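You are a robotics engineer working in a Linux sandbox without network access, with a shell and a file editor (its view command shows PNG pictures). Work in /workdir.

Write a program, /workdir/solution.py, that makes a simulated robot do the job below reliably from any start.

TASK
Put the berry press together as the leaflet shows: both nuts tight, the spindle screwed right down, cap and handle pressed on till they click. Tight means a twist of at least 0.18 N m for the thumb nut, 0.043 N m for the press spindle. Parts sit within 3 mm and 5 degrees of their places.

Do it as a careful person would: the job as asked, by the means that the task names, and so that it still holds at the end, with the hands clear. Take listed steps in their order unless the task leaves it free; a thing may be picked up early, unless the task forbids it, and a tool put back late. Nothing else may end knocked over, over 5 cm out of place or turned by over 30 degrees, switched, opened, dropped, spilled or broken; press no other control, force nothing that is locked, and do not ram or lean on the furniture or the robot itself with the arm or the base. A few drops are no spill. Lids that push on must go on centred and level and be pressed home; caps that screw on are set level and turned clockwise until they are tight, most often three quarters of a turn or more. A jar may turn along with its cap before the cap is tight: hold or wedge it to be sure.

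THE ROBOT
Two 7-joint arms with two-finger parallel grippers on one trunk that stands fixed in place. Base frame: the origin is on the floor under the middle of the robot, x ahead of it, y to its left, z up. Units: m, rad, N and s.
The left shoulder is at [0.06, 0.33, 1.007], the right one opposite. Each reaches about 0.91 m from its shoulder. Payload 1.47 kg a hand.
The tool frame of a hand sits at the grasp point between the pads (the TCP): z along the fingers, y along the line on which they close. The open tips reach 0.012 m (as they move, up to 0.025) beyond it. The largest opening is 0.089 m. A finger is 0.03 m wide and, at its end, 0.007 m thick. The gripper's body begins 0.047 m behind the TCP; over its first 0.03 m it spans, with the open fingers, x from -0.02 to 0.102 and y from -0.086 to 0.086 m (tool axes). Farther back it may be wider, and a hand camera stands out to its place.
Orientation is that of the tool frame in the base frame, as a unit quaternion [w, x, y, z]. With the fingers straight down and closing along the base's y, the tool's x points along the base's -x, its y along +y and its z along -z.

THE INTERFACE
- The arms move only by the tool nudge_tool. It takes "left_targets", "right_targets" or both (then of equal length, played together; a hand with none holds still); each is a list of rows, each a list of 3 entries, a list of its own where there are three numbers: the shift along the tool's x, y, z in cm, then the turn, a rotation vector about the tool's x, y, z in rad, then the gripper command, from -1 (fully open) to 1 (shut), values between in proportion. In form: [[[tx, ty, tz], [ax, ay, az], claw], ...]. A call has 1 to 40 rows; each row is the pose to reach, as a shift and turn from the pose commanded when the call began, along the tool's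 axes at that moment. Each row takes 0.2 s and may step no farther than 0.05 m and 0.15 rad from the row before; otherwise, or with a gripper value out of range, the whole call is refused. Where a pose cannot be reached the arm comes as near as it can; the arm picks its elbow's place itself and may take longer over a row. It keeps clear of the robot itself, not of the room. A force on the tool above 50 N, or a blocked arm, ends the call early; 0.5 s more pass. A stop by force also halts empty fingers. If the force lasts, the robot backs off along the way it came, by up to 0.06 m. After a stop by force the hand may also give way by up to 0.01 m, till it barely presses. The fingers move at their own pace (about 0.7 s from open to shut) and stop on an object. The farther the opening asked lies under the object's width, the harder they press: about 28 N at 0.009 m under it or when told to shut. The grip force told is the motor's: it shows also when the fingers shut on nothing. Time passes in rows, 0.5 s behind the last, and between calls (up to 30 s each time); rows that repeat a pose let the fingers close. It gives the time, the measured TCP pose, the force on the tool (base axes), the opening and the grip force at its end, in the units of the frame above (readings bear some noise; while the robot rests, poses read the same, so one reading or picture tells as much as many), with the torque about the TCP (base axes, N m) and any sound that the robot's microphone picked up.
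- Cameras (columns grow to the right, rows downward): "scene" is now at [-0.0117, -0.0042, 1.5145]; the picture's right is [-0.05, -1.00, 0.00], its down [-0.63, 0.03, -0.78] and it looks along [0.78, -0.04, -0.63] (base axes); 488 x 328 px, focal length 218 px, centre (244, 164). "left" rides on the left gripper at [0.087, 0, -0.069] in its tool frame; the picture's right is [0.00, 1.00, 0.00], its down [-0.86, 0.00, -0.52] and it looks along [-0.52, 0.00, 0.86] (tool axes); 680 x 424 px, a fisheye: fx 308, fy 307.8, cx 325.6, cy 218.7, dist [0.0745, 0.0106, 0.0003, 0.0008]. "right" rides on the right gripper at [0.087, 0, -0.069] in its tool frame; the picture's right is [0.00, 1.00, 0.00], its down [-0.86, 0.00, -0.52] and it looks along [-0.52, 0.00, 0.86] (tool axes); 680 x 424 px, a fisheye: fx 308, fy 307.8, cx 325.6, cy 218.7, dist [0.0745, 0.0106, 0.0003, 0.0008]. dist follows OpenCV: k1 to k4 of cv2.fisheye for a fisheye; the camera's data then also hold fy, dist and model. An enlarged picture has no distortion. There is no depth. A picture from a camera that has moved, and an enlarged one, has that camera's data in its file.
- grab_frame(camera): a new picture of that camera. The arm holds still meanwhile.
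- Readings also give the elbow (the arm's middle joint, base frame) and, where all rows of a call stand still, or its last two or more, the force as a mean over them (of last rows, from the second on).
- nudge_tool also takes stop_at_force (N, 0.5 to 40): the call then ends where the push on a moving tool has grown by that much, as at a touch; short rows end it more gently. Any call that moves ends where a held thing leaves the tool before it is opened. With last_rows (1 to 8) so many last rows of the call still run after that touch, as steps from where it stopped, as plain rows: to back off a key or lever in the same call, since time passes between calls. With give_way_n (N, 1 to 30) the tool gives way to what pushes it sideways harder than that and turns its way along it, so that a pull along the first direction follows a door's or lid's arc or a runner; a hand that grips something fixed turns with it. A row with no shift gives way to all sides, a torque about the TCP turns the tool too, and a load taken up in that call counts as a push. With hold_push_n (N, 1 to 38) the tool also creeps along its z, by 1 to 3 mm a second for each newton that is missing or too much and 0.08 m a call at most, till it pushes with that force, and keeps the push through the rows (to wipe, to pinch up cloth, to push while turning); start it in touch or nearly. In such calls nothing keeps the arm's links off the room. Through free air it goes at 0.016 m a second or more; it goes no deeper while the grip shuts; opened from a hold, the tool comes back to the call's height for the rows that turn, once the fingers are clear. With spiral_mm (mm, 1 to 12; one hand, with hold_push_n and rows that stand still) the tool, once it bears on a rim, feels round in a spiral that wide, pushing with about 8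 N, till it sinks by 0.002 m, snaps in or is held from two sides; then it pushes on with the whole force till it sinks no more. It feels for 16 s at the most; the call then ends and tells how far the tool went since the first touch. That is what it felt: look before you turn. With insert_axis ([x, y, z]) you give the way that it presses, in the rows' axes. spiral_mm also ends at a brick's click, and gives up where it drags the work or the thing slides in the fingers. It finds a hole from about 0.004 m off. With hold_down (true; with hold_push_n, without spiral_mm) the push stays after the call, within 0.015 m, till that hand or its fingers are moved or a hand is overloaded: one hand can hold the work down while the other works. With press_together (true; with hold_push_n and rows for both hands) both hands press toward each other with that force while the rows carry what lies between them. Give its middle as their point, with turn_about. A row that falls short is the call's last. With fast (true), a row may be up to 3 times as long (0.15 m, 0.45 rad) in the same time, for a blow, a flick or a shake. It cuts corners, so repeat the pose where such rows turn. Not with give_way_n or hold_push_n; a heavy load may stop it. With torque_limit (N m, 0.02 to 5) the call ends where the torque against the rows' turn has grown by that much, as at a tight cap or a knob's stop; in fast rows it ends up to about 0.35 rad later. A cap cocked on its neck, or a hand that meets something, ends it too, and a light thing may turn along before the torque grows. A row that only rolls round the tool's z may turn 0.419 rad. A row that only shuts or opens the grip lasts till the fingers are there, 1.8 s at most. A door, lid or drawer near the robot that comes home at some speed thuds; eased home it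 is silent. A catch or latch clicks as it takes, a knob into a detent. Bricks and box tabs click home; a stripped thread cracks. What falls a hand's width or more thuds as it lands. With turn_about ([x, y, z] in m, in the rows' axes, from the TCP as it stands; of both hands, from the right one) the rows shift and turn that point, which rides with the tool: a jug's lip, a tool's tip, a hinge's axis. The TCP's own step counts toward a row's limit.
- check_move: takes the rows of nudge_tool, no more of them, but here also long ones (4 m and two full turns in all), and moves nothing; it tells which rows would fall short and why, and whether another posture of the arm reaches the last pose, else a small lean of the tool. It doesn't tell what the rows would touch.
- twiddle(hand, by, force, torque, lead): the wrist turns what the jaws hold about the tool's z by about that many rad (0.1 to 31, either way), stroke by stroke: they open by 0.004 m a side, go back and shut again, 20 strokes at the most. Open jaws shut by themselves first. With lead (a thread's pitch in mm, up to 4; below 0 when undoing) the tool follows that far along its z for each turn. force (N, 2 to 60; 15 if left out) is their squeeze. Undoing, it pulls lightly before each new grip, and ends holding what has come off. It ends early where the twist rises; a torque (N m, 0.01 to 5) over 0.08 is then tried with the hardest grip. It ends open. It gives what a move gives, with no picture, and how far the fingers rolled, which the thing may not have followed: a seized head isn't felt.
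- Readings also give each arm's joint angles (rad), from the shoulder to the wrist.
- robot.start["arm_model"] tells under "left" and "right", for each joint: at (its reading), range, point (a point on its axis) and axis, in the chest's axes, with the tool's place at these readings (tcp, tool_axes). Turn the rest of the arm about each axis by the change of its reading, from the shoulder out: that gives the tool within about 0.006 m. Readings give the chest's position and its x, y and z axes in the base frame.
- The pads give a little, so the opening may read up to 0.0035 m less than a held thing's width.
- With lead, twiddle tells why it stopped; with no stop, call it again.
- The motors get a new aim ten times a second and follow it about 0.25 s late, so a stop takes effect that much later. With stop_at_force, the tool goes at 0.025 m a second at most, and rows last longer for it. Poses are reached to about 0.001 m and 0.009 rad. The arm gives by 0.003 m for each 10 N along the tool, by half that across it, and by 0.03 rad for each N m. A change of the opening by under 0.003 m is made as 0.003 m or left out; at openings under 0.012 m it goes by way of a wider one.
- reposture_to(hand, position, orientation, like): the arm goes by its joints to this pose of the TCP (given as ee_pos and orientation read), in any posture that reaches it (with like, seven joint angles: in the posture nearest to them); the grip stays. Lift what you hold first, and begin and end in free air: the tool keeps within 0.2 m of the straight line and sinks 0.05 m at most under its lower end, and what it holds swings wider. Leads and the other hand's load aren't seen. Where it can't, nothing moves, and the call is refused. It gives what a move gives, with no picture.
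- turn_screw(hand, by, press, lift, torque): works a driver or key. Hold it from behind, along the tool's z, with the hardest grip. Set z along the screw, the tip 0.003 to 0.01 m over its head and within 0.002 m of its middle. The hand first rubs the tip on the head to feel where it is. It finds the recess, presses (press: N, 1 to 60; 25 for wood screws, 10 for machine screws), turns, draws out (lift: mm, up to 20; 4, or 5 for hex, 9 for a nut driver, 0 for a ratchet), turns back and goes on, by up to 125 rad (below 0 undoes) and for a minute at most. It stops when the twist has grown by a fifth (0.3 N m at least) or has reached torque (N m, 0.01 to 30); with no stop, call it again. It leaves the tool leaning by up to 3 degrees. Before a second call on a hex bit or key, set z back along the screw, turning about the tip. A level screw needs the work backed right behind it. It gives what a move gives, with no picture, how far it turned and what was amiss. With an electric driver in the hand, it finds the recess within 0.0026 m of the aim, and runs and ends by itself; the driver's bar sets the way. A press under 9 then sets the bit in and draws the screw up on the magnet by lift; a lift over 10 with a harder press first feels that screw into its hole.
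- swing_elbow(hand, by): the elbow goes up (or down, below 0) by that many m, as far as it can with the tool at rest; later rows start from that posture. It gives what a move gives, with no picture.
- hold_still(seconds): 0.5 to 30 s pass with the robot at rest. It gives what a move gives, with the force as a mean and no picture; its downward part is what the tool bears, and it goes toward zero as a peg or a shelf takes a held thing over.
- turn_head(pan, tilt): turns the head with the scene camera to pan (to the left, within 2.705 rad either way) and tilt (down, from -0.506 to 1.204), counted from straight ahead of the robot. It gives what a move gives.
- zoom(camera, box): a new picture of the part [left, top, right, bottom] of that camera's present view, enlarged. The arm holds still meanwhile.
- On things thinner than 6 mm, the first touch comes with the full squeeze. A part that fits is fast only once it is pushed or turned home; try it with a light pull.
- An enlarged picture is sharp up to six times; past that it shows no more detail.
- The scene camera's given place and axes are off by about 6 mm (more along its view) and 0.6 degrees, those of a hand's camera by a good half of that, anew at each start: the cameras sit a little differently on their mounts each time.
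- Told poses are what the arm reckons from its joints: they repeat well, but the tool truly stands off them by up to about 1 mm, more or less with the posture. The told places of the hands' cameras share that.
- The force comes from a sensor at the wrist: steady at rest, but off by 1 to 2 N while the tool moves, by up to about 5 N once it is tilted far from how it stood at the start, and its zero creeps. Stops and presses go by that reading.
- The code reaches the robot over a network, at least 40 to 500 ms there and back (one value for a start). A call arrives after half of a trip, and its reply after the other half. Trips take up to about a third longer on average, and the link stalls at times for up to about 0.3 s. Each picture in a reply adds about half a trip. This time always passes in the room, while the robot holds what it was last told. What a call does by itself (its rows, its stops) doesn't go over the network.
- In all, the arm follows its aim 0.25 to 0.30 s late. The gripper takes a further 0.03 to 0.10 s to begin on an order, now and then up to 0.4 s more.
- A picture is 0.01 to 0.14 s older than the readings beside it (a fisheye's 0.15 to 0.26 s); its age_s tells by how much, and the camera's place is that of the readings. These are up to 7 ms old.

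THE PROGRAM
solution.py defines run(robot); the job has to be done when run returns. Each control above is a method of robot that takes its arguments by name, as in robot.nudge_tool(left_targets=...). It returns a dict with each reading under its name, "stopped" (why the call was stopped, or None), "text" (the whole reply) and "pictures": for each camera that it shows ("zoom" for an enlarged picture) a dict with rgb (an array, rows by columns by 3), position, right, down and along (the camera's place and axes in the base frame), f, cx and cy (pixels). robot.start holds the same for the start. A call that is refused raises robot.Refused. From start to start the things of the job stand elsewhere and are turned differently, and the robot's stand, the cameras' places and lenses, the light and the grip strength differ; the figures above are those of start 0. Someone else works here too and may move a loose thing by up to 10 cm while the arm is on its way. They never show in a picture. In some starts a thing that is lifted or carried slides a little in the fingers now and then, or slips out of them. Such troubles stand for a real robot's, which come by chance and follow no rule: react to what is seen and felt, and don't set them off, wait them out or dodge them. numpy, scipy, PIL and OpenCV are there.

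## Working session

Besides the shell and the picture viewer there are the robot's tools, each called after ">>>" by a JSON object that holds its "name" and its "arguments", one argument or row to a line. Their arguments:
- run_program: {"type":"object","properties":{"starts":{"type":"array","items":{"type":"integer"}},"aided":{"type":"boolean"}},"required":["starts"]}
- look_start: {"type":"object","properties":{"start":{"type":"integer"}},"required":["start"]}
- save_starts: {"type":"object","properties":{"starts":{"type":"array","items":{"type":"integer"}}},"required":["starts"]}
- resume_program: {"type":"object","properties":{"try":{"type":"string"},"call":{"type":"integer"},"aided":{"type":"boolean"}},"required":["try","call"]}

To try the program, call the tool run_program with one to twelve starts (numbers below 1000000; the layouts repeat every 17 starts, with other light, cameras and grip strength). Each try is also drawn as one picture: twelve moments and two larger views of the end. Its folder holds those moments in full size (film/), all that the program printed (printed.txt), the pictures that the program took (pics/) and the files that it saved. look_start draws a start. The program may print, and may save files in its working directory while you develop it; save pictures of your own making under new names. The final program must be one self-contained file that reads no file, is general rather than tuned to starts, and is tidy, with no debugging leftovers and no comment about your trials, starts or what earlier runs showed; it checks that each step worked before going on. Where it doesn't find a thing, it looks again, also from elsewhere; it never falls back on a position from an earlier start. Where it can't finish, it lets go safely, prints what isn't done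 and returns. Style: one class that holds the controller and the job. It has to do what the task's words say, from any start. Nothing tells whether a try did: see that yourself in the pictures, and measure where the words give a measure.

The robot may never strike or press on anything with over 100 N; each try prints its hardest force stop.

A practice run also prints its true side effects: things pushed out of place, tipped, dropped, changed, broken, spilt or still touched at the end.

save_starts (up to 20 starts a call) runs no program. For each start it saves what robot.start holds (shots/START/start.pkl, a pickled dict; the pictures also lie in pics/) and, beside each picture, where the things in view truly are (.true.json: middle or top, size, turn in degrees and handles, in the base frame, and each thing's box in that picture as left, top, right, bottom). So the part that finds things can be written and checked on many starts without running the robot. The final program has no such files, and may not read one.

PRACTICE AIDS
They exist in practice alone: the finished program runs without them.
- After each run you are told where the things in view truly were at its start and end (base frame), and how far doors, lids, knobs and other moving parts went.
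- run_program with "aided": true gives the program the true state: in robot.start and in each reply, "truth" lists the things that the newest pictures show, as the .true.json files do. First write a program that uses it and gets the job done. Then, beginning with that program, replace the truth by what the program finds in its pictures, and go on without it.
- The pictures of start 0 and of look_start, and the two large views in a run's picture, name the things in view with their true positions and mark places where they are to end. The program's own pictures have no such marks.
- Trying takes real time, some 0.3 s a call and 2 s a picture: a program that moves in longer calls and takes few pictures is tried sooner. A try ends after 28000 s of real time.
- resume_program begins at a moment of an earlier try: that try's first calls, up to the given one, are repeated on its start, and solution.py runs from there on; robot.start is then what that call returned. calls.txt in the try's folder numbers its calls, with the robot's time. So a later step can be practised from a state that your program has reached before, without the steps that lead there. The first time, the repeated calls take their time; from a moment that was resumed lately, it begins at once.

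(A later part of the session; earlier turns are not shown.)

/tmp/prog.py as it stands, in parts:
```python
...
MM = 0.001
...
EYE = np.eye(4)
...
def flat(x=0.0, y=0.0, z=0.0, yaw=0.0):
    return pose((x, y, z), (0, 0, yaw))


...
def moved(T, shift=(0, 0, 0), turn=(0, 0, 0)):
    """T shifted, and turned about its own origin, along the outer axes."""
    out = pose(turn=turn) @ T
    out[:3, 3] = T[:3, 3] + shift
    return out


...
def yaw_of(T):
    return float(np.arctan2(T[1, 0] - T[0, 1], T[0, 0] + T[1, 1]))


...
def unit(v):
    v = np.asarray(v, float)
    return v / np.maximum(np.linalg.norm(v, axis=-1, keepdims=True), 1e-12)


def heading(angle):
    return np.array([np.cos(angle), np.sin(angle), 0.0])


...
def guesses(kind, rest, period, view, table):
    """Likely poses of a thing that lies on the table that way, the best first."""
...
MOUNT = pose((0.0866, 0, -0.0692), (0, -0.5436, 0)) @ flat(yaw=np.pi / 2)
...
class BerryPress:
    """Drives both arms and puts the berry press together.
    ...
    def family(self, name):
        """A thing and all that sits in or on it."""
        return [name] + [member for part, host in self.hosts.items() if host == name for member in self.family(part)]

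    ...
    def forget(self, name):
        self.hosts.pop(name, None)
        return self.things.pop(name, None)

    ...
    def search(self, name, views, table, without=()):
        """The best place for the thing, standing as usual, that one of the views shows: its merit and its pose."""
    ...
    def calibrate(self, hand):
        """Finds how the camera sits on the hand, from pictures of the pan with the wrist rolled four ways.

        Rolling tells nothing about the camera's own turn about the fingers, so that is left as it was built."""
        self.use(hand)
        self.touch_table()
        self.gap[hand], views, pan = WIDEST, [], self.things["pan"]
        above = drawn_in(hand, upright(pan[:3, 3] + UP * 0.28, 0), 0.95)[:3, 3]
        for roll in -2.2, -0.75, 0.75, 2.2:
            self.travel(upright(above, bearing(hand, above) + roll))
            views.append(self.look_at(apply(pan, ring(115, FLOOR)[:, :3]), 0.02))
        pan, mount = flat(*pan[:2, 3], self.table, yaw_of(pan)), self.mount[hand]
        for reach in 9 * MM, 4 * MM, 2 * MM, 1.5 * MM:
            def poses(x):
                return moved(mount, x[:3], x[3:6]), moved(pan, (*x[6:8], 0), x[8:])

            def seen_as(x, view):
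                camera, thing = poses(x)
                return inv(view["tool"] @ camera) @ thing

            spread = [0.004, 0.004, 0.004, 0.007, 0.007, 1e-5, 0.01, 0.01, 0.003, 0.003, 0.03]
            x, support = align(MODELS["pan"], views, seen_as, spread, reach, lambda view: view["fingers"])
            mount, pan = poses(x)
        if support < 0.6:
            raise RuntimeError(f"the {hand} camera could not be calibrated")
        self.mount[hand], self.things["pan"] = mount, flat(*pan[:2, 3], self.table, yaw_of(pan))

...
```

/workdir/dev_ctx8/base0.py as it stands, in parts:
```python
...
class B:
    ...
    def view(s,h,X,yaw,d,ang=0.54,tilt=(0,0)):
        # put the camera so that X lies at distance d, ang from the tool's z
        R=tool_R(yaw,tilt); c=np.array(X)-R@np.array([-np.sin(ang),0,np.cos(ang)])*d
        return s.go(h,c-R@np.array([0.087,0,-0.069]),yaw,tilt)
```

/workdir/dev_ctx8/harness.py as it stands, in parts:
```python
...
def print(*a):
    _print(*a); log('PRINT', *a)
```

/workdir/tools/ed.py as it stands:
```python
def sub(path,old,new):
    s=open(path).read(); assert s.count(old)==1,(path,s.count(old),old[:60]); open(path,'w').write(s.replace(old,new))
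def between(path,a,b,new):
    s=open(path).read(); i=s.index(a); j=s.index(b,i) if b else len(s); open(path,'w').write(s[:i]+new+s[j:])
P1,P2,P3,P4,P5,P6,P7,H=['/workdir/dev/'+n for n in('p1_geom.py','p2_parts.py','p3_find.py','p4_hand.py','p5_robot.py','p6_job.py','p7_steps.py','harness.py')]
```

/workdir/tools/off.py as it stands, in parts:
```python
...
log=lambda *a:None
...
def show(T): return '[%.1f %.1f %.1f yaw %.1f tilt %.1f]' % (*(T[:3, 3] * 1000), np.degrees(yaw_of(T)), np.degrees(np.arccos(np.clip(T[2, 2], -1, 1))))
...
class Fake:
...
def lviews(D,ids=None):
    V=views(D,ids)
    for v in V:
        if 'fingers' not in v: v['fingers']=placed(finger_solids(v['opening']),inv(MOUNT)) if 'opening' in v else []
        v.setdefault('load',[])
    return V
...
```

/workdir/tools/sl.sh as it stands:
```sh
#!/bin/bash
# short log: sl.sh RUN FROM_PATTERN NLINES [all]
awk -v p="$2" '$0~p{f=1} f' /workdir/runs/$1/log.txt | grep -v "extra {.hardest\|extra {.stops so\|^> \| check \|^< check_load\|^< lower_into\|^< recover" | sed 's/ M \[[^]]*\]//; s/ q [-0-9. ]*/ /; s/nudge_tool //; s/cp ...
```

>>> {"name": "run_program", "arguments": {
  "starts": [76,77,78,79,80,81,82,83,84,85,88,91]
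}}

```text
start 76: the program ran to its end; ended at 1293 s after 379 calls; force stops 0; side effects: none; picture: runs/027_start76/film.png
truly, at the start (base frame, m): press pan middle [0.535, -0.068, 0.851], turned -90.0 degrees; spout sieve middle [0.683, -0.007, 0.76], turned -4.0 degrees; oak stave middle [0.638, 0.285, 0.793], turned -91.0 degrees; oak stave middle [0.636, 0.233, 0.793], turned -91.0 degrees; oak stave middle [0.635, 0.181, 0.793], turned -91.0 degrees; oak stave middle [0.634, 0.129, 0.793], turned -91.0 degrees; oak stave middle [0.698, 0.284, 0.793], turned -91.0 degrees; oak stave middle [0.696, 0.232, 0.793], turned -91.0 degrees; oak stave middle [0.695, 0.18, 0.793], turned -91.0 degrees; oak stave middle [0.694, 0.128, 0.793], turned -91.0 degrees; basket hoop middle [0.471, 0.15, 0.754], turned -85.0 degrees; press ram middle [0.476, 0.389, 0.791], turned -162.0 degrees; press yoke middle [0.742, -0.454, 0.753], turned 96.0 degrees; thrust cap middle [0.49, -0.291, 0.746], turned 41.0 degrees; thumb nut middle [0.58, -0.342, 0.748], turned 131.0 degrees; thumb nut middle [0.591, -0.464, 0.748], turned -13.0 degrees
truly, at the end (base frame, m): press pan middle [0.518, -0.059, 0.851], turned -90.0 degrees; spout sieve middle [0.432, -0.06, 0.804], turned -18.0 degrees; oak stave middle [0.552, -0.008, 0.839], turned -22.0 degrees; oak stave middle [0.511, -0.11, 0.839], turned -22.0 degrees; oak stave middle [0.582, -0.038, 0.839], turned -67.0 degrees; oak stave middle [0.51, -0.008, 0.839], turned 23.0 degrees; oak stave middle [0.481, -0.039, 0.839], turned -112.0 degrees; oak stave middle [0.552, -0.11, 0.839], turned 23.0 degrees; oak stave middle [0.582, -0.08, 0.839], turned 68.0 degrees; oak stave middle [0.481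, -0.08, 0.839], turned 113.0 degrees; basket hoop middle [0.532, -0.06, 0.887], turned -98.0 degrees; press ram middle [0.533, -0.06, 0.863], turned 139.0 degrees; press yoke middle [0.531, -0.059, 0.943], turned -90.0 degrees; thrust cap middle [0.533, -0.06, 0.912], turned 71.0 degrees; thumb nut middle [0.531, 0.041, 0.958], turned 141.0 degrees; thumb nut middle [0.532, -0.159, 0.958], turned 23.0 degrees
Trouble: the spindle is not where it was seen
ALL DONE
t 1293 calls 379 cpu 85

start 77: the program ran to its end; ended at 1226 s after 420 calls; force stops 0; side effects: none; picture: runs/027_start77/film.png
truly, at the start (base frame, m): press pan middle [0.584, 0.063, 0.851], turned 176.0 degrees; spout sieve middle [0.759, -0.178, 0.76], turned 159.0 degrees; oak stave middle [0.611, 0.425, 0.793], turned -97.0 degrees; oak stave middle [0.605, 0.374, 0.793], turned -97.0 degrees; oak stave middle [0.598, 0.322, 0.793], turned -97.0 degrees; oak stave middle [0.591, 0.27, 0.793], turned -97.0 degrees; oak stave middle [0.671, 0.417, 0.793], turned -97.0 degrees; oak stave middle [0.664, 0.366, 0.793], turned -97.0 degrees; oak stave middle [0.658, 0.314, 0.793], turned -97.0 degrees; oak stave middle [0.651, 0.263, 0.793], turned -97.0 degrees; basket hoop middle [0.47, 0.319, 0.754], turned 2.0 degrees; press ram middle [0.456, 0.497, 0.791], turned -43.0 degrees; press yoke middle [0.684, -0.226, 0.753], turned -97.0 degrees; thrust cap middle [0.406, -0.153, 0.746], turned -144.0 degrees; thumb nut middle [0.573, -0.248, 0.748], turned -102.0 degrees; thumb nut middle [0.67, -0.406, 0.748], turned 131.0 degrees
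truly, at the end (base frame, m): press pan middle [0.556, 0.08, 0.851], turned 176.0 degrees; spout sieve middle [0.563, 0.166, 0.804], turned -161.0 degrees; oak stave middle [0.608, 0.085, 0.839], turned 109.0 degrees; oak stave middle [0.538, 0.119, 0.839], turned -161.0 degrees; oak stave middle [0.504, 0.05, 0.839], turned 108.0 degrees; oak stave middle [0.531, 0.018, 0.839], turned 154.0 degrees; oak stave middle [0.58, 0.117, 0.839], turned 154.0 degrees; oak stave middle [0.573, 0.015, 0.839], turned 18.0 degrees; oak stave middle [0.605, 0.043, 0.839], turned 63.0 degrees; oak stave middle [0.507, 0.092, 0.839], turned 64.0 degrees; basket hoop middle [0.557, 0.066, 0.887], turned -17.0 degrees; press ram middle [0.556, 0.067, 0.863], turned -107.0 degrees; press yoke middle [0.555, 0.067, 0.943], turned 176.0 degrees; thrust cap middle [0.556, 0.067, 0.912], turned -118.0 degrees; thumb nut middle [0.456, 0.074, 0.958], turned -80.0 degrees; thumb nut middle [0.655, 0.06, 0.958], turned 171.0 degrees
Trouble: the fingers did not get to the spindle
ALL DONE
t 1226 calls 420 cpu 91

start 78: the program ran to its end; ended at 1162 s after 410 calls; force stops 0; side effects: none; picture: runs/027_start78/film.png
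truly, at the start (base frame, m): press pan middle [0.626, 0.09, 0.851], turned -3.0 degrees; spout sieve middle [0.664, -0.363, 0.76], turned -104.0 degrees; oak stave middle [0.584, 0.443, 0.793], turned -103.0 degrees; oak stave middle [0.572, 0.392, 0.793], turned -103.0 degrees; oak stave middle [0.56, 0.342, 0.793], turned -103.0 degrees; oak stave middle [0.548, 0.291, 0.793], turned -103.0 degrees; oak stave middle [0.643, 0.429, 0.793], turned -103.0 degrees; oak stave middle [0.63, 0.378, 0.793], turned -103.0 degrees; oak stave middle [0.618, 0.328, 0.793], turned -103.0 degrees; oak stave middle [0.606, 0.277, 0.793], turned -103.0 degrees; basket hoop middle [0.419, 0.128, 0.754], turned -89.0 degrees; press ram middle [0.433, 0.315, 0.791], turned -47.0 degrees; press yoke middle [0.832, -0.251, 0.753], turned 11.0 degrees; thrust cap middle [0.458, -0.157, 0.746], turned -57.0 degrees; thumb nut middle [0.621, -0.215, 0.748], turned -48.0 degrees; thumb nut middle [0.569, -0.374, 0.748], turned -170.0 degrees
truly, at the end (base frame, m): press pan middle [0.548, 0.047, 0.851], turned -4.0 degrees; spout sieve middle [0.542, -0.039, 0.804], turned -78.0 degrees; oak stave middle [0.601, 0.078, 0.839], turned 108.0 degrees; oak stave middle [0.532, 0.113, 0.839], turned -162.0 degrees; oak stave middle [0.497, 0.044, 0.839], turned 108.0 degrees; oak stave middle [0.524, 0.012, 0.839], turned 153.0 degrees; oak stave middle [0.574, 0.11, 0.839], turned 153.0 degrees; oak stave middle [0.566, 0.009, 0.839], turned 18.0 degrees; oak stave middle [0.598, 0.036, 0.839], turned 63.0 degrees; oak stave middle [0.501, 0.086, 0.839], turned 63.0 degrees; basket hoop middle [0.551, 0.06, 0.887], turned -89.0 degrees; press ram middle [0.55, 0.06, 0.863], turned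 -82.0 degrees; press yoke middle [0.55, 0.061, 0.943], turned -5.0 degrees; thrust cap middle [0.55, 0.06, 0.912], turned -46.0 degrees; thumb nut middle [0.649, 0.053, 0.958], turned -10.0 degrees; thumb nut middle [0.45, 0.069, 0.958], turned -133.0 degrees
ALL DONE
t 1162 calls 410 cpu 74

start 79: the program ran to its end; ended at 1228 s after 392 calls; force stops 0; side effects: none; picture: runs/027_start79/film.png
truly, at the start (base frame, m): press pan middle [0.621, 0.03, 0.851], turned -90.0 degrees; oak stave middle [0.682, 0.363, 0.793], turned -92.0 degrees; oak stave middle [0.68, 0.311, 0.793], turned -92.0 degrees; oak stave middle [0.678, 0.259, 0.793], turned -92.0 degrees; oak stave middle [0.676, 0.207, 0.793], turned -92.0 degrees; oak stave middle [0.742, 0.36, 0.793], turned -92.0 degrees; oak stave middle [0.74, 0.308, 0.793], turned -92.0 degrees; oak stave middle [0.738, 0.257, 0.793], turned -92.0 degrees; oak stave middle [0.736, 0.205, 0.793], turned -92.0 degrees; basket hoop middle [0.539, 0.261, 0.754], turned -107.0 degrees; press ram middle [0.62, 0.51, 0.791], turned -82.0 degrees; press yoke middle [0.488, -0.227, 0.753], turned 74.0 degrees; thrust cap middle [0.621, -0.245, 0.746], turned -20.0 degrees; thumb nut middle [0.868, -0.246, 0.748], turned 4.0 degrees; thumb nut middle [0.75, -0.262, 0.748], turned 132.0 degrees; press spindle middle [0.731, -0.131, 0.751], turned -8.0 degrees
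truly, at the end (base frame, m): press pan middle [0.576, 0.013, 0.851], turned -91.0 degrees; spout sieve middle [0.49, 0.015, 0.804], turned 83.0 degrees; oak stave middle [0.641, 0.034, 0.839], turned 112.0 degrees; oak stave middle [0.611, 0.063, 0.839], turned 157.0 degrees; oak stave middle [0.568, -0.038, 0.839], turned -23.0 degrees; oak stave middle [0.569, 0.064, 0.839], turned 22.0 degrees; oak stave middle [0.64, -0.008, 0.839], turned -113.0 degrees; oak stave middle [0.539, 0.035, 0.839], turned 67.0 degrees; oak stave middle [0.61, -0.038, 0.839], turned 22.0 degrees; oak stave middle [0.538, -0.007, 0.839], turned 112.0 degrees; basket hoop middle [0.589, 0.013, 0.887], turned -122.0 degrees; press ram middle [0.589, 0.013, 0.863], turned -128.0 degrees; press yoke middle [0.59, 0.013, 0.943], turned 90.0 degrees; thrust cap middle [0.589, 0.013, 0.912], turned -6.0 degrees; thumb nut middle [0.591, 0.113, 0.958], turned 19.0 degrees; thumb nut middle [0.588, -0.087, 0.958], turned 127.0 degrees
Trouble: the yoke slipped out of the fingers
ALL DONE
t 1228 calls 392 cpu 97

start 80: the program ran to its end; ended at 1190 s after 369 calls; force stops 0; side effects: none; picture: runs/027_start80/film.png
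truly, at the start (base frame, m): press pan middle [0.691, -0.044, 0.851], turned -92.0 degrees; spout sieve middle [0.494, -0.381, 0.76], turned 32.0 degrees; oak stave middle [0.737, 0.343, 0.793], turned -116.0 degrees; oak stave middle [0.714, 0.296, 0.793], turned -116.0 degrees; oak stave middle [0.691, 0.25, 0.793], turned -116.0 degrees; oak stave middle [0.668, 0.203, 0.793], turned -116.0 degrees; oak stave middle [0.791, 0.317, 0.793], turned -116.0 degrees; oak stave middle [0.768, 0.27, 0.793], turned -116.0 degrees; oak stave middle [0.745, 0.223, 0.793], turned -116.0 degrees; oak stave middle [0.722, 0.177, 0.793], turned -116.0 degrees; basket hoop middle [0.494, 0.207, 0.754], turned 159.0 degrees; press ram middle [0.679, 0.489, 0.791], turned 78.0 degrees; press yoke middle [0.709, -0.424, 0.753], turned -91.0 degrees; thrust cap middle [0.486, -0.262, 0.746], turned 152.0 degrees; thumb nut middle [0.572, -0.266, 0.748], turned 153.0 degrees; thumb nut middle [0.573, -0.337, 0.748], turned 121.0 degrees
truly, at the end (base frame, m): press pan middle [0.566, 0.012, 0.851], turned -91.0 degrees; spout sieve middle [0.48, 0.014, 0.804], turned 75.0 degrees; oak stave middle [0.56, 0.062, 0.839], turned -159.0 degrees; oak stave middle [0.631, 0.031, 0.839], turned 111.0 degrees; oak stave middle [0.558, -0.039, 0.839], turned 156.0 degrees; oak stave middle [0.602, 0.061, 0.839], turned 156.0 degrees; oak stave middle [0.63, -0.011, 0.839], turned 66.0 degrees; oak stave middle [0.529, -0.009, 0.839], turned 111.0 degrees; oak stave middle [0.529, 0.033, 0.839], turned 66.0 degrees; oak stave middle [0.6, -0.04, 0.839], turned -159.0 degrees; basket hoop middle [0.58, 0.01, 0.887], turned 143.0 degrees; press ram middle [0.58, 0.01, 0.863], turned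 32.0 degrees; press yoke middle [0.58, 0.012, 0.943], turned 89.0 degrees; thrust cap middle [0.58, 0.01, 0.912], turned 166.0 degrees; thumb nut middle [0.577, -0.089, 0.958], turned 140.0 degrees; thumb nut middle [0.583, 0.111, 0.958], turned 143.0 degrees
ALL DONE
t 1190 calls 369 cpu 46

start 81: the program ran to its end; ended at 1118 s after 371 calls; force stops 0; side effects: none; picture: runs/027_start81/film.png
truly, at the start (base frame, m): press pan middle [0.684, 0.037, 0.851], turned -83.0 degrees; spout sieve middle [0.558, -0.437, 0.76], turned -35.0 degrees; oak stave middle [0.689, 0.4, 0.793], turned -98.0 degrees; oak stave middle [0.681, 0.348, 0.793], turned -98.0 degrees; oak stave middle [0.674, 0.297, 0.793], turned -98.0 degrees; oak stave middle [0.666, 0.245, 0.793], turned -98.0 degrees; oak stave middle [0.748, 0.391, 0.793], turned -98.0 degrees; oak stave middle [0.741, 0.34, 0.793], turned -98.0 degrees; oak stave middle [0.733, 0.288, 0.793], turned -98.0 degrees; oak stave middle [0.726, 0.237, 0.793], turned -98.0 degrees; basket hoop middle [0.482, 0.239, 0.754], turned -91.0 degrees; press ram middle [0.54, 0.413, 0.791], turned -1.0 degrees; press yoke middle [0.744, -0.324, 0.753], turned -97.0 degrees; thrust cap middle [0.436, -0.275, 0.746], turned -82.0 degrees; thumb nut middle [0.544, -0.327, 0.748], turned -152.0 degrees; thumb nut middle [0.614, -0.335, 0.748], turned 101.0 degrees
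truly, at the end (base frame, m): press pan middle [0.559, 0.044, 0.851], turned -81.0 degrees; spout sieve middle [0.473, 0.031, 0.804], turned 18.0 degrees; oak stave middle [0.543, 0.093, 0.839], turned -149.0 degrees; oak stave middle [0.619, 0.075, 0.839], turned 121.0 degrees; oak stave middle [0.559, -0.007, 0.839], turned 166.0 degrees; oak stave middle [0.586, 0.099, 0.839], turned 166.0 degrees; oak stave middle [0.525, 0.017, 0.839], turned -59.0 degrees; oak stave middle [0.625, 0.032, 0.839], turned -104.0 degrees; oak stave middle [0.519, 0.06, 0.839], turned 76.0 degrees; oak stave middle [0.601, -0.001, 0.839], turned -149.0 degrees; basket hoop middle [0.572, 0.046, 0.887], turned -112.0 degrees; press ram middle [0.572, 0.046, 0.863], turned -53.0 degrees; press yoke middle [0.573, 0.046, 0.943], turned -81.0 degrees; thrust cap middle [0.572, 0.046, 0.912], turned -58.0 degrees; thumb nut middle [0.587, -0.053, 0.958], turned -148.0 degrees; thumb nut middle [0.557, 0.145, 0.958], turned 92.0 degrees
ALL DONE
t 1118 calls 371 cpu 48

start 82: the program ran to its end; ended at 1285 s after 467 calls; force stops 0; side effects: none; picture: runs/027_start82/film.png
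truly, at the start (base frame, m): press pan middle [0.615, 0.042, 0.851], turned 6.0 degrees; spout sieve middle [0.505, -0.102, 0.76], turned -161.0 degrees; oak stave middle [0.713, 0.371, 0.793], turned -95.0 degrees; oak stave middle [0.708, 0.319, 0.793], turned -95.0 degrees; oak stave middle [0.704, 0.267, 0.793], turned -95.0 degrees; oak stave middle [0.699, 0.215, 0.793], turned -95.0 degrees; oak stave middle [0.772, 0.366, 0.793], turned -95.0 degrees; oak stave middle [0.768, 0.314, 0.793], turned -95.0 degrees; oak stave middle [0.764, 0.262, 0.793], turned -95.0 degrees; oak stave middle [0.759, 0.21, 0.793], turned -95.0 degrees; basket hoop middle [0.548, 0.34, 0.754], turned -124.0 degrees; press ram middle [0.762, 0.503, 0.791], turned 178.0 degrees; press yoke middle [0.914, -0.234, 0.753], turned -7.0 degrees; thrust cap middle [0.546, -0.199, 0.746], turned 99.0 degrees; thumb nut middle [0.797, -0.151, 0.748], turned -83.0 degrees; thumb nut middle [0.627, -0.253, 0.748], turned -25.0 degrees
truly, at the end (base frame, m): press pan middle [0.573, 0.045, 0.851], turned 8.0 degrees; spout sieve middle [0.586, -0.041, 0.804], turned -153.0 degrees; oak stave middle [0.544, 0.106, 0.839], turned -149.0 degrees; oak stave middle [0.524, 0.03, 0.839], turned 121.0 degrees; oak stave middle [0.558, 0.005, 0.839], turned -14.0 degrees; oak stave middle [0.619, 0.086, 0.839], turned -59.0 degrees; oak stave middle [0.585, 0.112, 0.839], turned 165.0 degrees; oak stave middle [0.625, 0.045, 0.839], turned 76.0 degrees; oak stave middle [0.519, 0.073, 0.839], turned 76.0 degrees; oak stave middle [0.599, 0.012, 0.839], turned 30.0 degrees; basket hoop middle [0.572, 0.058, 0.887], turned -159.0 degrees; press ram middle [0.572, 0.058, 0.863], turned 141.0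 degrees; press yoke middle [0.572, 0.058, 0.943], turned 8.0 degrees; thrust cap middle [0.572, 0.058, 0.912], turned 122.0 degrees; thumb nut middle [0.473, 0.045, 0.958], turned -129.0 degrees; thumb nut middle [0.671, 0.073, 0.958], turned -60.0 degrees
ALL DONE
t 1285 calls 467 cpu 71

start 83: the program ran to its end; ended at 1055 s after 340 calls; force stops 0; side effects: none; picture: runs/027_start83/film.png
truly, at the start (base frame, m): press pan middle [0.578, -0.006, 0.851], turned 91.0 degrees; spout sieve middle [0.382, 0.081, 0.76], turned 161.0 degrees; oak stave middle [0.685, 0.354, 0.793], turned -113.0 degrees; oak stave middle [0.664, 0.306, 0.793], turned -113.0 degrees; oak stave middle [0.643, 0.259, 0.793], turned -113.0 degrees; oak stave middle [0.623, 0.211, 0.793], turned -113.0 degrees; oak stave middle [0.74, 0.33, 0.793], turned -113.0 degrees; oak stave middle [0.719, 0.282, 0.793], turned -113.0 degrees; oak stave middle [0.698, 0.235, 0.793], turned -113.0 degrees; oak stave middle [0.678, 0.187, 0.793], turned -113.0 degrees; basket hoop middle [0.482, 0.206, 0.754], turned -93.0 degrees; press ram middle [0.443, 0.363, 0.791], turned 118.0 degrees; press yoke middle [0.696, -0.359, 0.753], turned 81.0 degrees; thrust cap middle [0.47, -0.202, 0.746], turned -133.0 degrees; thumb nut middle [0.581, -0.324, 0.748], turned -117.0 degrees; thumb nut middle [0.606, -0.393, 0.748], turned 139.0 degrees
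truly, at the end (base frame, m): press pan middle [0.578, -0.006, 0.851], turned 91.0 degrees; spout sieve middle [0.665, -0.006, 0.804], turned 176.0 degrees; oak stave middle [0.542, 0.044, 0.839], turned -157.0 degrees; oak stave middle [0.614, 0.015, 0.839], turned 113.0 degrees; oak stave middle [0.544, -0.057, 0.839], turned 158.0 degrees; oak stave middle [0.584, 0.044, 0.839], turned 158.0 degrees; oak stave middle [0.514, -0.028, 0.839], turned -67.0 degrees; oak stave middle [0.615, -0.027, 0.839], turned -112.0 degrees; oak stave middle [0.513, 0.014, 0.839], turned 68.0 degrees; oak stave middle [0.585, -0.057, 0.839], turned -157.0 degrees; basket hoop middle [0.565, -0.007, 0.887], turned -93.0 degrees; press ram middle [0.564, -0.007, 0.863], turned 90.0 degrees; press yoke middle [0.564, -0.007, 0.943], turned 91.0 degrees; thrust cap middle [0.564, -0.007, 0.912], turned -102.0 degrees; thumb nut middle [0.565, -0.107, 0.958], turned -95.0 degrees; thumb nut middle [0.563, 0.093, 0.958], turned -10.0 degrees
ALL DONE
t 1055 calls 340 cpu 45

start 84: the program ran to its end; ended at 1163 s after 377 calls; force stops 0; side effects: none; picture: runs/027_start84/film.png
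truly, at the start (base frame, m): press pan middle [0.591, -0.028, 0.851], turned -84.0 degrees; spout sieve middle [0.751, -0.154, 0.76], turned -46.0 degrees; oak stave middle [0.628, 0.314, 0.793], turned -96.0 degrees; oak stave middle [0.622, 0.262, 0.793], turned -96.0 degrees; oak stave middle [0.617, 0.21, 0.793], turned -96.0 degrees; oak stave middle [0.611, 0.159, 0.793], turned -96.0 degrees; oak stave middle [0.688, 0.307, 0.793], turned -96.0 degrees; oak stave middle [0.682, 0.256, 0.793], turned -96.0 degrees; oak stave middle [0.677, 0.204, 0.793], turned -96.0 degrees; oak stave middle [0.671, 0.152, 0.793], turned -96.0 degrees; basket hoop middle [0.476, 0.228, 0.754], turned -148.0 degrees; press ram middle [0.456, 0.421, 0.791], turned 153.0 degrees; press yoke middle [0.693, -0.291, 0.753], turned -87.0 degrees; thrust cap middle [0.419, -0.232, 0.746], turned -144.0 degrees; thumb nut middle [0.589, -0.352, 0.748], turned 4.0 degrees; thumb nut middle [0.454, -0.392, 0.748], turned -31.0 degrees
truly, at the end (base frame, m): press pan middle [0.536, -0.009, 0.851], turned -83.0 degrees; spout sieve middle [0.45, -0.019, 0.804], turned -24.0 degrees; oak stave middle [0.535, -0.06, 0.839], turned 165.0 degrees; oak stave middle [0.564, 0.046, 0.839], turned -15.0 degrees; oak stave middle [0.597, 0.019, 0.839], turned -61.0 degrees; oak stave middle [0.522, 0.041, 0.839], turned 29.0 degrees; oak stave middle [0.496, 0.007, 0.839], turned 75.0 degrees; oak stave middle [0.576, -0.055, 0.839], turned 29.0 degrees; oak stave middle [0.602, -0.022, 0.839], turned 75.0 degrees; oak stave middle [0.502, -0.034, 0.839], turned 119.0 degrees; basket hoop middle [0.55, -0.008, 0.887], turned -170.0 degrees; press ram middle [0.549, -0.007, 0.863],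 turned 100.0 degrees; press yoke middle [0.549, -0.007, 0.943], turned -83.0 degrees; thrust cap middle [0.549, -0.007, 0.912], turned -121.0 degrees; thumb nut middle [0.561, -0.107, 0.958], turned 26.0 degrees; thumb nut middle [0.537, 0.092, 0.958], turned -35.0 degrees
ALL DONE
t 1163 calls 377 cpu 73

start 85: the program ran to its end; ended at 1464 s after 471 calls; force stops 0; side effects: none; picture: runs/027_start85/film.png
truly, at the start (base frame, m): press pan middle [0.665, 0.08, 0.851], turned -89.0 degrees; spout sieve middle [0.461, 0.048, 0.76], turned -172.0 degrees; oak stave middle [0.666, 0.437, 0.793], turned -84.0 degrees; oak stave middle [0.671, 0.386, 0.793], turned -84.0 degrees; oak stave middle [0.677, 0.334, 0.793], turned -84.0 degrees; oak stave middle [0.682, 0.282, 0.793], turned -84.0 degrees; oak stave middle [0.725, 0.444, 0.793], turned -84.0 degrees; oak stave middle [0.731, 0.392, 0.793], turned -84.0 degrees; oak stave middle [0.736, 0.34, 0.793], turned -84.0 degrees; oak stave middle [0.742, 0.289, 0.793], turned -84.0 degrees; basket hoop middle [0.527, 0.323, 0.754], turned 83.0 degrees; press ram middle [0.58, 0.571, 0.791], turned 131.0 degrees; press yoke middle [0.785, -0.21, 0.753], turned 178.0 degrees; thrust cap middle [0.534, -0.166, 0.746], turned -107.0 degrees; thumb nut middle [0.617, -0.249, 0.748], turned -50.0 degrees; thumb nut middle [0.799, -0.286, 0.748], turned 149.0 degrees
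truly, at the end (base frame, m): press pan middle [0.549, 0.029, 0.851], turned -89.0 degrees; spout sieve middle [0.463, 0.027, 0.804], turned -171.0 degrees; oak stave middle [0.543, -0.022, 0.839], turned 158.0 degrees; oak stave middle [0.583, 0.08, 0.839], turned -22.0 degrees; oak stave middle [0.613, 0.05, 0.839], turned -66.0 degrees; oak stave middle [0.541, 0.079, 0.839], turned 23.0 degrees; oak stave middle [0.512, 0.049, 0.839], turned 68.0 degrees; oak stave middle [0.585, -0.022, 0.839], turned 23.0 degrees; oak stave middle [0.614, 0.009, 0.839], turned 69.0 degrees; oak stave middle [0.512, 0.007, 0.839], turned 113.0 degrees; basket hoop middle [0.564, 0.029, 0.887], turned 68.0 degrees; press ram middle [0.563, 0.029, 0.863], turned 83.0 degrees; press yoke middle [0.563, 0.029, 0.943], turned -89.0 degrees; thrust cap middle [0.563, 0.029, 0.912], turned -91.0 degrees; thumb nut middle [0.564, -0.071, 0.958], turned -45.0 degrees; thumb nut middle [0.561, 0.129, 0.958], turned 7.0 degrees
Trouble: the ram slipped out of the fingers
Trouble: the fingers did not close on the nut 2
Trouble: the nut 2 is not where it was seen
ALL DONE
t 1464 calls 471 cpu 151

start 88: the program ran to its end; ended at 1205 s after 412 calls; force stops 0; side effects: none; picture: runs/027_start88/film.png
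truly, at the start (base frame, m): press pan middle [0.569, 0.091, 0.851], turned -98.0 degrees; spout sieve middle [0.722, 0.126, 0.76], turned 44.0 degrees; oak stave middle [0.632, 0.427, 0.793], turned -92.0 degrees; oak stave middle [0.63, 0.375, 0.793], turned -92.0 degrees; oak stave middle [0.628, 0.323, 0.793], turned -92.0 degrees; oak stave middle [0.626, 0.271, 0.793], turned -92.0 degrees; oak stave middle [0.692, 0.425, 0.793], turned -92.0 degrees; oak stave middle [0.69, 0.373, 0.793], turned -92.0 degrees; oak stave middle [0.688, 0.321, 0.793], turned -92.0 degrees; oak stave middle [0.686, 0.269, 0.793], turned -92.0 degrees; basket hoop middle [0.452, 0.333, 0.754], turned 8.0 degrees; press ram middle [0.517, 0.517, 0.791], turned -104.0 degrees; press yoke middle [0.745, -0.287, 0.753], turned -69.0 degrees; thrust cap middle [0.396, -0.03, 0.746], turned -15.0 degrees; thumb nut middle [0.594, -0.198, 0.748], turned -91.0 degrees; thumb nut middle [0.625, -0.299, 0.748], turned -148.0 degrees
truly, at the end (base frame, m): press pan middle [0.524, 0.082, 0.851], turned -98.0 degrees; spout sieve middle [0.439, 0.094, 0.804], turned 20.0 degrees; oak stave middle [0.551, 0.027, 0.839], turned -166.0 degrees; oak stave middle [0.509, 0.033, 0.839], turned 149.0 degrees; oak stave middle [0.566, 0.127, 0.839], turned -31.0 degrees; oak stave middle [0.485, 0.067, 0.839], turned -76.0 degrees; oak stave middle [0.491, 0.109, 0.839], turned 59.0 degrees; oak stave middle [0.591, 0.093, 0.839], turned 104.0 degrees; oak stave middle [0.585, 0.052, 0.839], turned 59.0 degrees; basket hoop middle [0.539, 0.08, 0.887], turned -17.0 degrees; press ram middle [0.538, 0.08, 0.863], turned -157.0 degrees; press yoke middle [0.538, 0.08, 0.943], turned 82.0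 degrees; thrust cap middle [0.538, 0.08, 0.912], turned 7.0 degrees; thumb nut middle [0.523, -0.019, 0.958], turned -111.0 degrees; thumb nut middle [0.552, 0.179, 0.958], turned -168.0 degrees; press spindle middle [0.538, 0.08, 0.955], turned -83.0 degrees
ALL DONE
t 1205 calls 412 cpu 89

start 91: the program ran to its end; ended at 460 s after 244 calls; force stops 0; side effects: none; picture: runs/027_start91/film.png
truly, at the start (base frame, m): press pan middle [0.547, -0.034, 0.851], turned 2.0 degrees; spout sieve middle [0.751, -0.306, 0.76], turned 178.0 degrees; oak stave middle [0.603, 0.342, 0.793], turned -76.0 degrees; oak stave middle [0.615, 0.291, 0.793], turned -76.0 degrees; oak stave middle [0.628, 0.241, 0.793], turned -76.0 degrees; oak stave middle [0.64, 0.19, 0.793], turned -76.0 degrees; oak stave middle [0.661, 0.356, 0.793], turned -76.0 degrees; oak stave middle [0.674, 0.306, 0.793], turned -76.0 degrees; oak stave middle [0.686, 0.255, 0.793], turned -76.0 degrees; oak stave middle [0.699, 0.205, 0.793], turned -76.0 degrees; basket hoop middle [0.464, 0.164, 0.754], turned -176.0 degrees; press ram middle [0.47, 0.421, 0.791], turned -39.0 degrees; press yoke middle [0.718, -0.381, 0.753], turned 7.0 degrees; thrust cap middle [0.439, -0.299, 0.746], turned 32.0 degrees; thumb nut middle [0.668, -0.276, 0.748], turned -83.0 degrees; thumb nut middle [0.414, -0.39, 0.748], turned 140.0 degrees
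truly, at the end (base frame, m): press pan middle [0.547, -0.034, 0.851], turned 2.0 degrees; spout sieve middle [0.751, -0.306, 0.76], turned 178.0 degrees; oak stave middle [0.603, 0.342, 0.793], turned -76.0 degrees; oak stave middle [0.615, 0.291, 0.793], turned -76.0 degrees; oak stave middle [0.628, 0.241, 0.793], turned -76.0 degrees; oak stave middle [0.64, 0.19, 0.793], turned -76.0 degrees; oak stave middle [0.661, 0.356, 0.793], turned -76.0 degrees; oak stave middle [0.674, 0.306, 0.793], turned -76.0 degrees; oak stave middle [0.686, 0.255, 0.793], turned -76.0 degrees; oak stave middle [0.699, 0.205, 0.793], turned -76.0 degrees; basket hoop middle [0.464, 0.164, 0.754], turned -176.0 degrees; press ram middle [0.47, 0.421, 0.791], turned -39.0 degrees; press yoke middle [0.718, -0.381, 0.753], turned 7.0 degrees; thrust cap middle [0.439, -0.299, 0.746], turned 32.0 degrees; thumb nut middle [0.668, -0.276, 0.748], turned -83.0 degrees; thumb nut middle [0.414, -0.39, 0.748], turned 140.0 degrees
Trouble: the right camera could not be calibrated
Trouble: the right camera could not be calibrated
Trouble: the right camera could not be calibrated
Trouble: the right camera could not be calibrated
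Trouble: the right camera could not be calibrated
Trouble: the right camera could not be calibrated
Trouble: the right camera could not be calibrated
Trouble: the right camera could not be calibrated
Trouble: the right camera could not be calibrated
Trouble: the right camera could not be calibrated
GAVE UP at look over the table
t 460 calls 244 cpu 33
```

```bash
cd /workdir; tools/sl.sh 027_start91 "." 44 all | grep -v "picture\|n=[0-9]*  pos" | cut -c1-200 | head -24; echo; grep -h "^CONFIRM stave" runs/027_start88/log.txt | cut -c1-70; tools/py tools/lv.py runs/027_start91 4 0.45 2 3 4 5 6 7 1 0
```

```text
===== look over the table
    spot stand rack 0.67 [652.2 274.7 738.3 yaw 14.2 tilt 0.0]
    spot stand block 0.86 [589.5 -211.4 738.5 yaw 90.0 tilt 0.0]
    spot yoke 0.84 0.00 [712.9 -374.4 733.8 yaw 7.3 tilt 0.0]
    spot hoop 0.65 0.00 [463.8 165.3 739.1 yaw -0.0 tilt 0.0]
    spot ram 0.73 0.00 [467.8 425.3 738.5 yaw 0.0 tilt 0.0]
    spot cap 0.81 0.00 [432.5 -291.0 738.9 yaw 0.0 tilt 0.0]
    spot handle 0.70 0.00 [490.3 -359.1 738.9 yaw 87.5 tilt 0.0]
    spot nut 1 0.73 0.00 [408.7 -382.9 739.8 yaw 28.5 tilt 0.0]
    spot nut 2 0.73 0.00 [661.8 -268.4 739.7 yaw 38.4 tilt 0.0]
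    spot sieve 0.67 0.00 [745.8 -298.6 738.9 yaw 0.0 tilt 0.0]
    spot spindle 0.44 0.00 [536.8 -227.4 743.5 yaw -174.9 tilt 82.7]
    spot spindle 0.44 0.00 [536.8 -227.4 743.5 yaw -174.9 tilt 82.7]
< survey  pan [539.5 -13.0 739.1 yaw 2.2 tilt 0.3] d ; leaflet [815.8 -39.4 738.6 yaw 6.6 tilt 0.0] d ; rack [652.2 274.7 738.3 yaw 14.2 tilt 0.0] d ; stave 1 [642.2 191.6 743.9 yaw 14.2 til
  #13 t=50 right n=18 {'sf': 2.5} pos [500.3, -160.3, 764.2] F [0.0, 0.1, 0.4] op 0.0 STOP row 11 (right hand): asked
< calibrate FAILED RuntimeError('the right camera could not be calibrated')
PRINT Trouble: the right camera could not be calibrated

  #24 t=69 right n=11 {'sf': 12} pos [539.9, -12.4, 1058.4] F [-0.2, -0.2, -0.3] op 88.9 

CONFIRM stave 2 [-0.05 -0.45 -1.42 | -1.13 -0.20 -0.07] 0.86
CONFIRM stave 1 [-0.39 0.87 -1.32 | 1.13 -0.09 -0.11] 0.89
CONFIRM stave 3 [0.26 -0.31 -0.57 | -0.25 0.08 -0.11] 0.89
CONFIRM stave 4 [0.27 -0.28 0.05 | -0.21 -0.09 0.07] 0.92
CONFIRM stave 6 [0.22 -0.71 -0.22 | -0.26 0.27 -0.41] 0.87
CONFIRM stave 5 [0.06 -0.73 -0.32 | 0.01 -0.28 -0.13] 0.92
CONFIRM stave 7 [-0.28 0.05 -0.07 | -0.00 -0.28 -0.30] 0.90
CONFIRM stave 8 [-0.39 0.67 0.84 | 0.13 0.27 0.02] 0.92
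```

View /workdir/v/a.png

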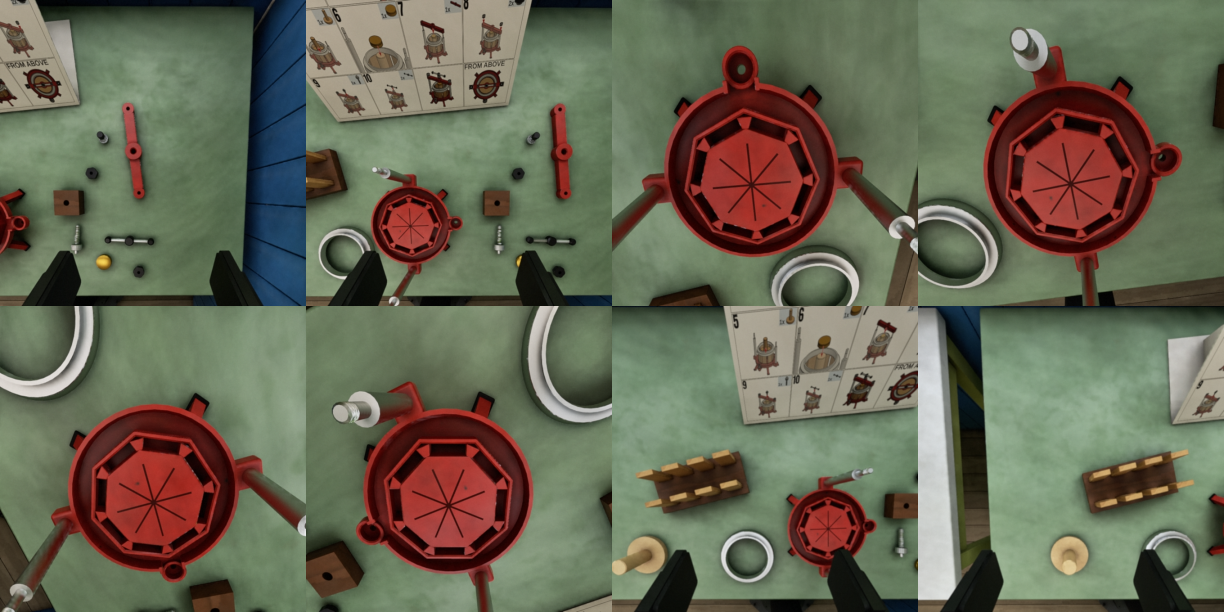

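```bash
cd /workdir; cat > tools/t1.py <<'E'
from ed import *
sub(P6,'''        pan, mount = flat(*pan[:2, 3], self.table, yaw_of(pan)), self.mount[hand]
        for reach in 9 * MM, 4 * MM, 2 * MM, 1.5 * MM:
''','''        bowls = [self.search("bowl", [view], self.table, self.family("pan"))[1] for view in views]
        if any(bowl is None for bowl in bowls):
            self.forget("pan")
            raise RuntimeError("the pan is not where it was seen")
        middle = np.mean([bowl[:3, 3] for bowl in bowls], axis=0)
        errors = [(middle - bowl[:3, 3]) @ view["tool"][:3, :3] for bowl, view in zip(bowls, views)]
        pan, mount = flat(*middle[:2], self.table, yaw_of(pan)), moved(self.mount[hand], np.mean(errors, axis=0))
        for reach in 6 * MM, 4 * MM, 2 * MM, 1.5 * MM:
''')
sub(P6,'''        if support < 0.6:
            raise RuntimeError(f"the {hand} camera''','''        log('    calibrated', hand, '%.2f' % support)
        if support < 0.6:
            self.forget("pan")
            raise RuntimeError(f"the {hand} camera''')
E
cat > tools/calall.py <<'E'
# calibration offline on stored views, also with the camera put further off
from off import *
import off,copy
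rng=np.random.default_rng(0); got=[]
off.log=lambda *a: got.append(a[-1]) if a[0].strip()=='calibrated' else None
extra=float(sys.argv[1])
for D in sum((sorted(glob.glob('/workdir/runs/'+p)) for p in sys.argv[2:]),[]):
  A=lviews(D,list(range(0,12))); out=[]
  for hand in 'right','left':
    V=[v for v in A if v['camera']==hand and v['state']['top'] is not None and 'rack' in v['state']['things'] and np.allclose(v['state']['mount'][hand],MOUNT) and abs(v['tool'][2,2])>0.99][:4]
    if len(V)<4: continue
    b=BerryPress(Fake(0)); b.__dict__.update(copy.deepcopy(V[-1]['state'])); it=iter(V); b.use=b.travel=lambda *a:None; b.touch_table=lambda:None; b.look_at=lambda *a:next(it); b.hand=hand
    b.mount[hand]=moved(MOUNT,unit(rng.normal(size=3))*extra*MM) if extra else MOUNT
    b.things['pan']=moved(b.things['pan'],heading(rng.uniform(0,7))*extra*MM)
    for v in V: v['T']=v['tool']@b.mount[hand]
    try: b.calibrate(hand); T=b.things['pan']; out.append('%s %.1f %.1f %.1f s%s d%s'%(hand[0],*T[:2,3]*1000,np.degrees(yaw_of(T)),got[-1] if got else '',((b.mount[hand]-MOUNT)[:3,3]*1000).round().astype(int)))
    except RuntimeError as e: out.append(hand[0]+' FAIL '+str(got[-1:]))
  print(D[-11:],' | '.join(out),flush=True)
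E
echo before; tools/py tools/calall.py 0 027_start91; tools/py tools/t1.py; echo after; (timeout 550 tools/py tools/calall.py 0 "027_*" > /tmp/c0.txt & timeout 550 tools/py tools/calall.py 8 "027_*" > /tmp/c8.txt & wait); cat /tmp/c0.txt; echo "8 mm further off:"; cat /tmp/c8.txt
```

```text
before
027_start91 r FAIL []
after
027_start76 r FAIL ['0.18'] | l FAIL ['0.32']
027_start77 r FAIL ['0.12'] | l FAIL ['0.27']
027_start78 r FAIL ['0.34'] | l FAIL ['0.16']
027_start79 r FAIL ['0.12'] | l FAIL ['0.15']
027_start80 r FAIL ['0.12'] | l FAIL ['0.10']
027_start81 r FAIL ['0.12'] | l FAIL ['0.13']
027_start82 r FAIL ['0.15'] | l FAIL ['0.14']
027_start83 r FAIL ['0.13'] | l FAIL ['0.17']
027_start84 r FAIL ['0.16'] | l FAIL ['0.12']
027_start85 r FAIL ['0.12'] | l FAIL ['0.10']
027_start88 r FAIL ['0.19'] | l FAIL ['0.15']
027_start91 r FAIL ['0.30']
8 mm further off:
027_start76 r FAIL ['0.15'] | l FAIL ['0.15']
027_start77 r FAIL ['0.13'] | l FAIL ['0.19']
027_start78 r FAIL ['0.16'] | l FAIL ['0.20']
027_start79 r FAIL ['0.13'] | l FAIL ['0.14']
027_start80 r FAIL ['0.14'] | l FAIL ['0.10']
027_start81 r FAIL ['0.12'] | l FAIL ['0.15']
027_start82 r FAIL ['0.19'] | l FAIL ['0.29']
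027_start83 r FAIL ['0.15'] | l FAIL ['0.17']
027_start84 r FAIL ['0.32'] | l FAIL ['0.19']
027_start85 r FAIL ['0.11'] | l FAIL ['0.18']
027_start88 r FAIL ['0.37'] | l FAIL ['0.14']
027_start91 r FAIL ['0.11']
```

```bash
cd /workdir; cat > tools/t2.py <<'E'
from off import *
import copy
for run in '027_start91','027_start80':
    V=lviews('/workdir/runs/'+run,[4,5,6,7]); b=BerryPress(Fake(0)); b.__dict__.update(copy.deepcopy(V[-1]['state']))
    print(show(b.things['pan']))
    for v in V:
        t=time.time(); m,T=b.search('bowl',[v],b.table,b.family('pan')); g=guesses('bowl',EYE,0,v,b.table)[:2]
        print('%.2f'%m,show(T),[('%.2f'%a,show(G)) for a,G in g],'%.1fs'%(time.time()-t))
E
tools/py tools/t2.py
```

```text
[539.5 -13.0 739.1 yaw 2.2 tilt 0.3]
0.08 [552.8 -43.6 699.8 yaw -0.0 tilt 0.0] [('0.56', '[553.8 -49.6 699.7 yaw 0.0 tilt 0.0]'), ('0.32', '[524.2 91.2 699.7 yaw 0.0 tilt 0.0]')] 0.5s
0.06 [539.0 -45.7 699.7 yaw -0.0 tilt 0.0] [('0.49', '[539.0 -49.6 699.7 yaw 0.0 tilt 0.0]'), ('0.31', '[568.6 -94.1 699.7 yaw 0.0 tilt 0.0]')] 0.5s
0.08 [537.1 -7.3 699.7 yaw -0.0 tilt 0.0] [('0.51', '[539.0 -5.1 699.7 yaw 0.0 tilt 0.0]'), ('0.30', '[546.4 -94.1 699.7 yaw 0.0 tilt 0.0]')] 0.5s
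0.07 [520.2 -32.5 699.7 yaw -0.0 tilt 0.0] [('0.57', '[516.8 -34.8 699.7 yaw 0.0 tilt 0.0]'), ('0.32', '[553.8 -94.1 699.7 yaw 0.0 tilt 0.0]')] 0.5s
[699.7 -44.0 738.1 yaw -92.0 tilt 0.5]
0.07 [676.4 -41.1 699.1 yaw -0.0 tilt 0.0] [('0.55', '[672.4 -42.2 699.1 yaw 0.0 tilt 0.0]'), ('0.39', '[702.1 -94.1 699.1 yaw 0.0 tilt 0.0]')] 0.5s
0.08 [666.8 -38.8 699.1 yaw -0.0 tilt 0.0] [('0.54', '[665.0 -42.2 699.1 yaw 0.0 tilt 0.0]'), ('0.31', '[716.9 -94.1 699.1 yaw 0.0 tilt 0.0]')] 0.5s
0.07 [671.6 -55.3 699.1 yaw -0.0 tilt 0.0] [('0.57', '[665.0 -57.0 699.1 yaw 0.0 tilt 0.0]'), ('0.36', '[709.5 -94.1 699.1 yaw 0.0 tilt 0.0]')] 0.5s
0.06 [712.3 -89.2 699.1 yaw -0.0 tilt 0.0] [('0.56', '[687.2 -42.2 699.1 yaw 0.0 tilt 0.0]'), ('0.36', '[709.5 -94.1 699.1 yaw 0.0 tilt 0.0]')] 0.6s
```

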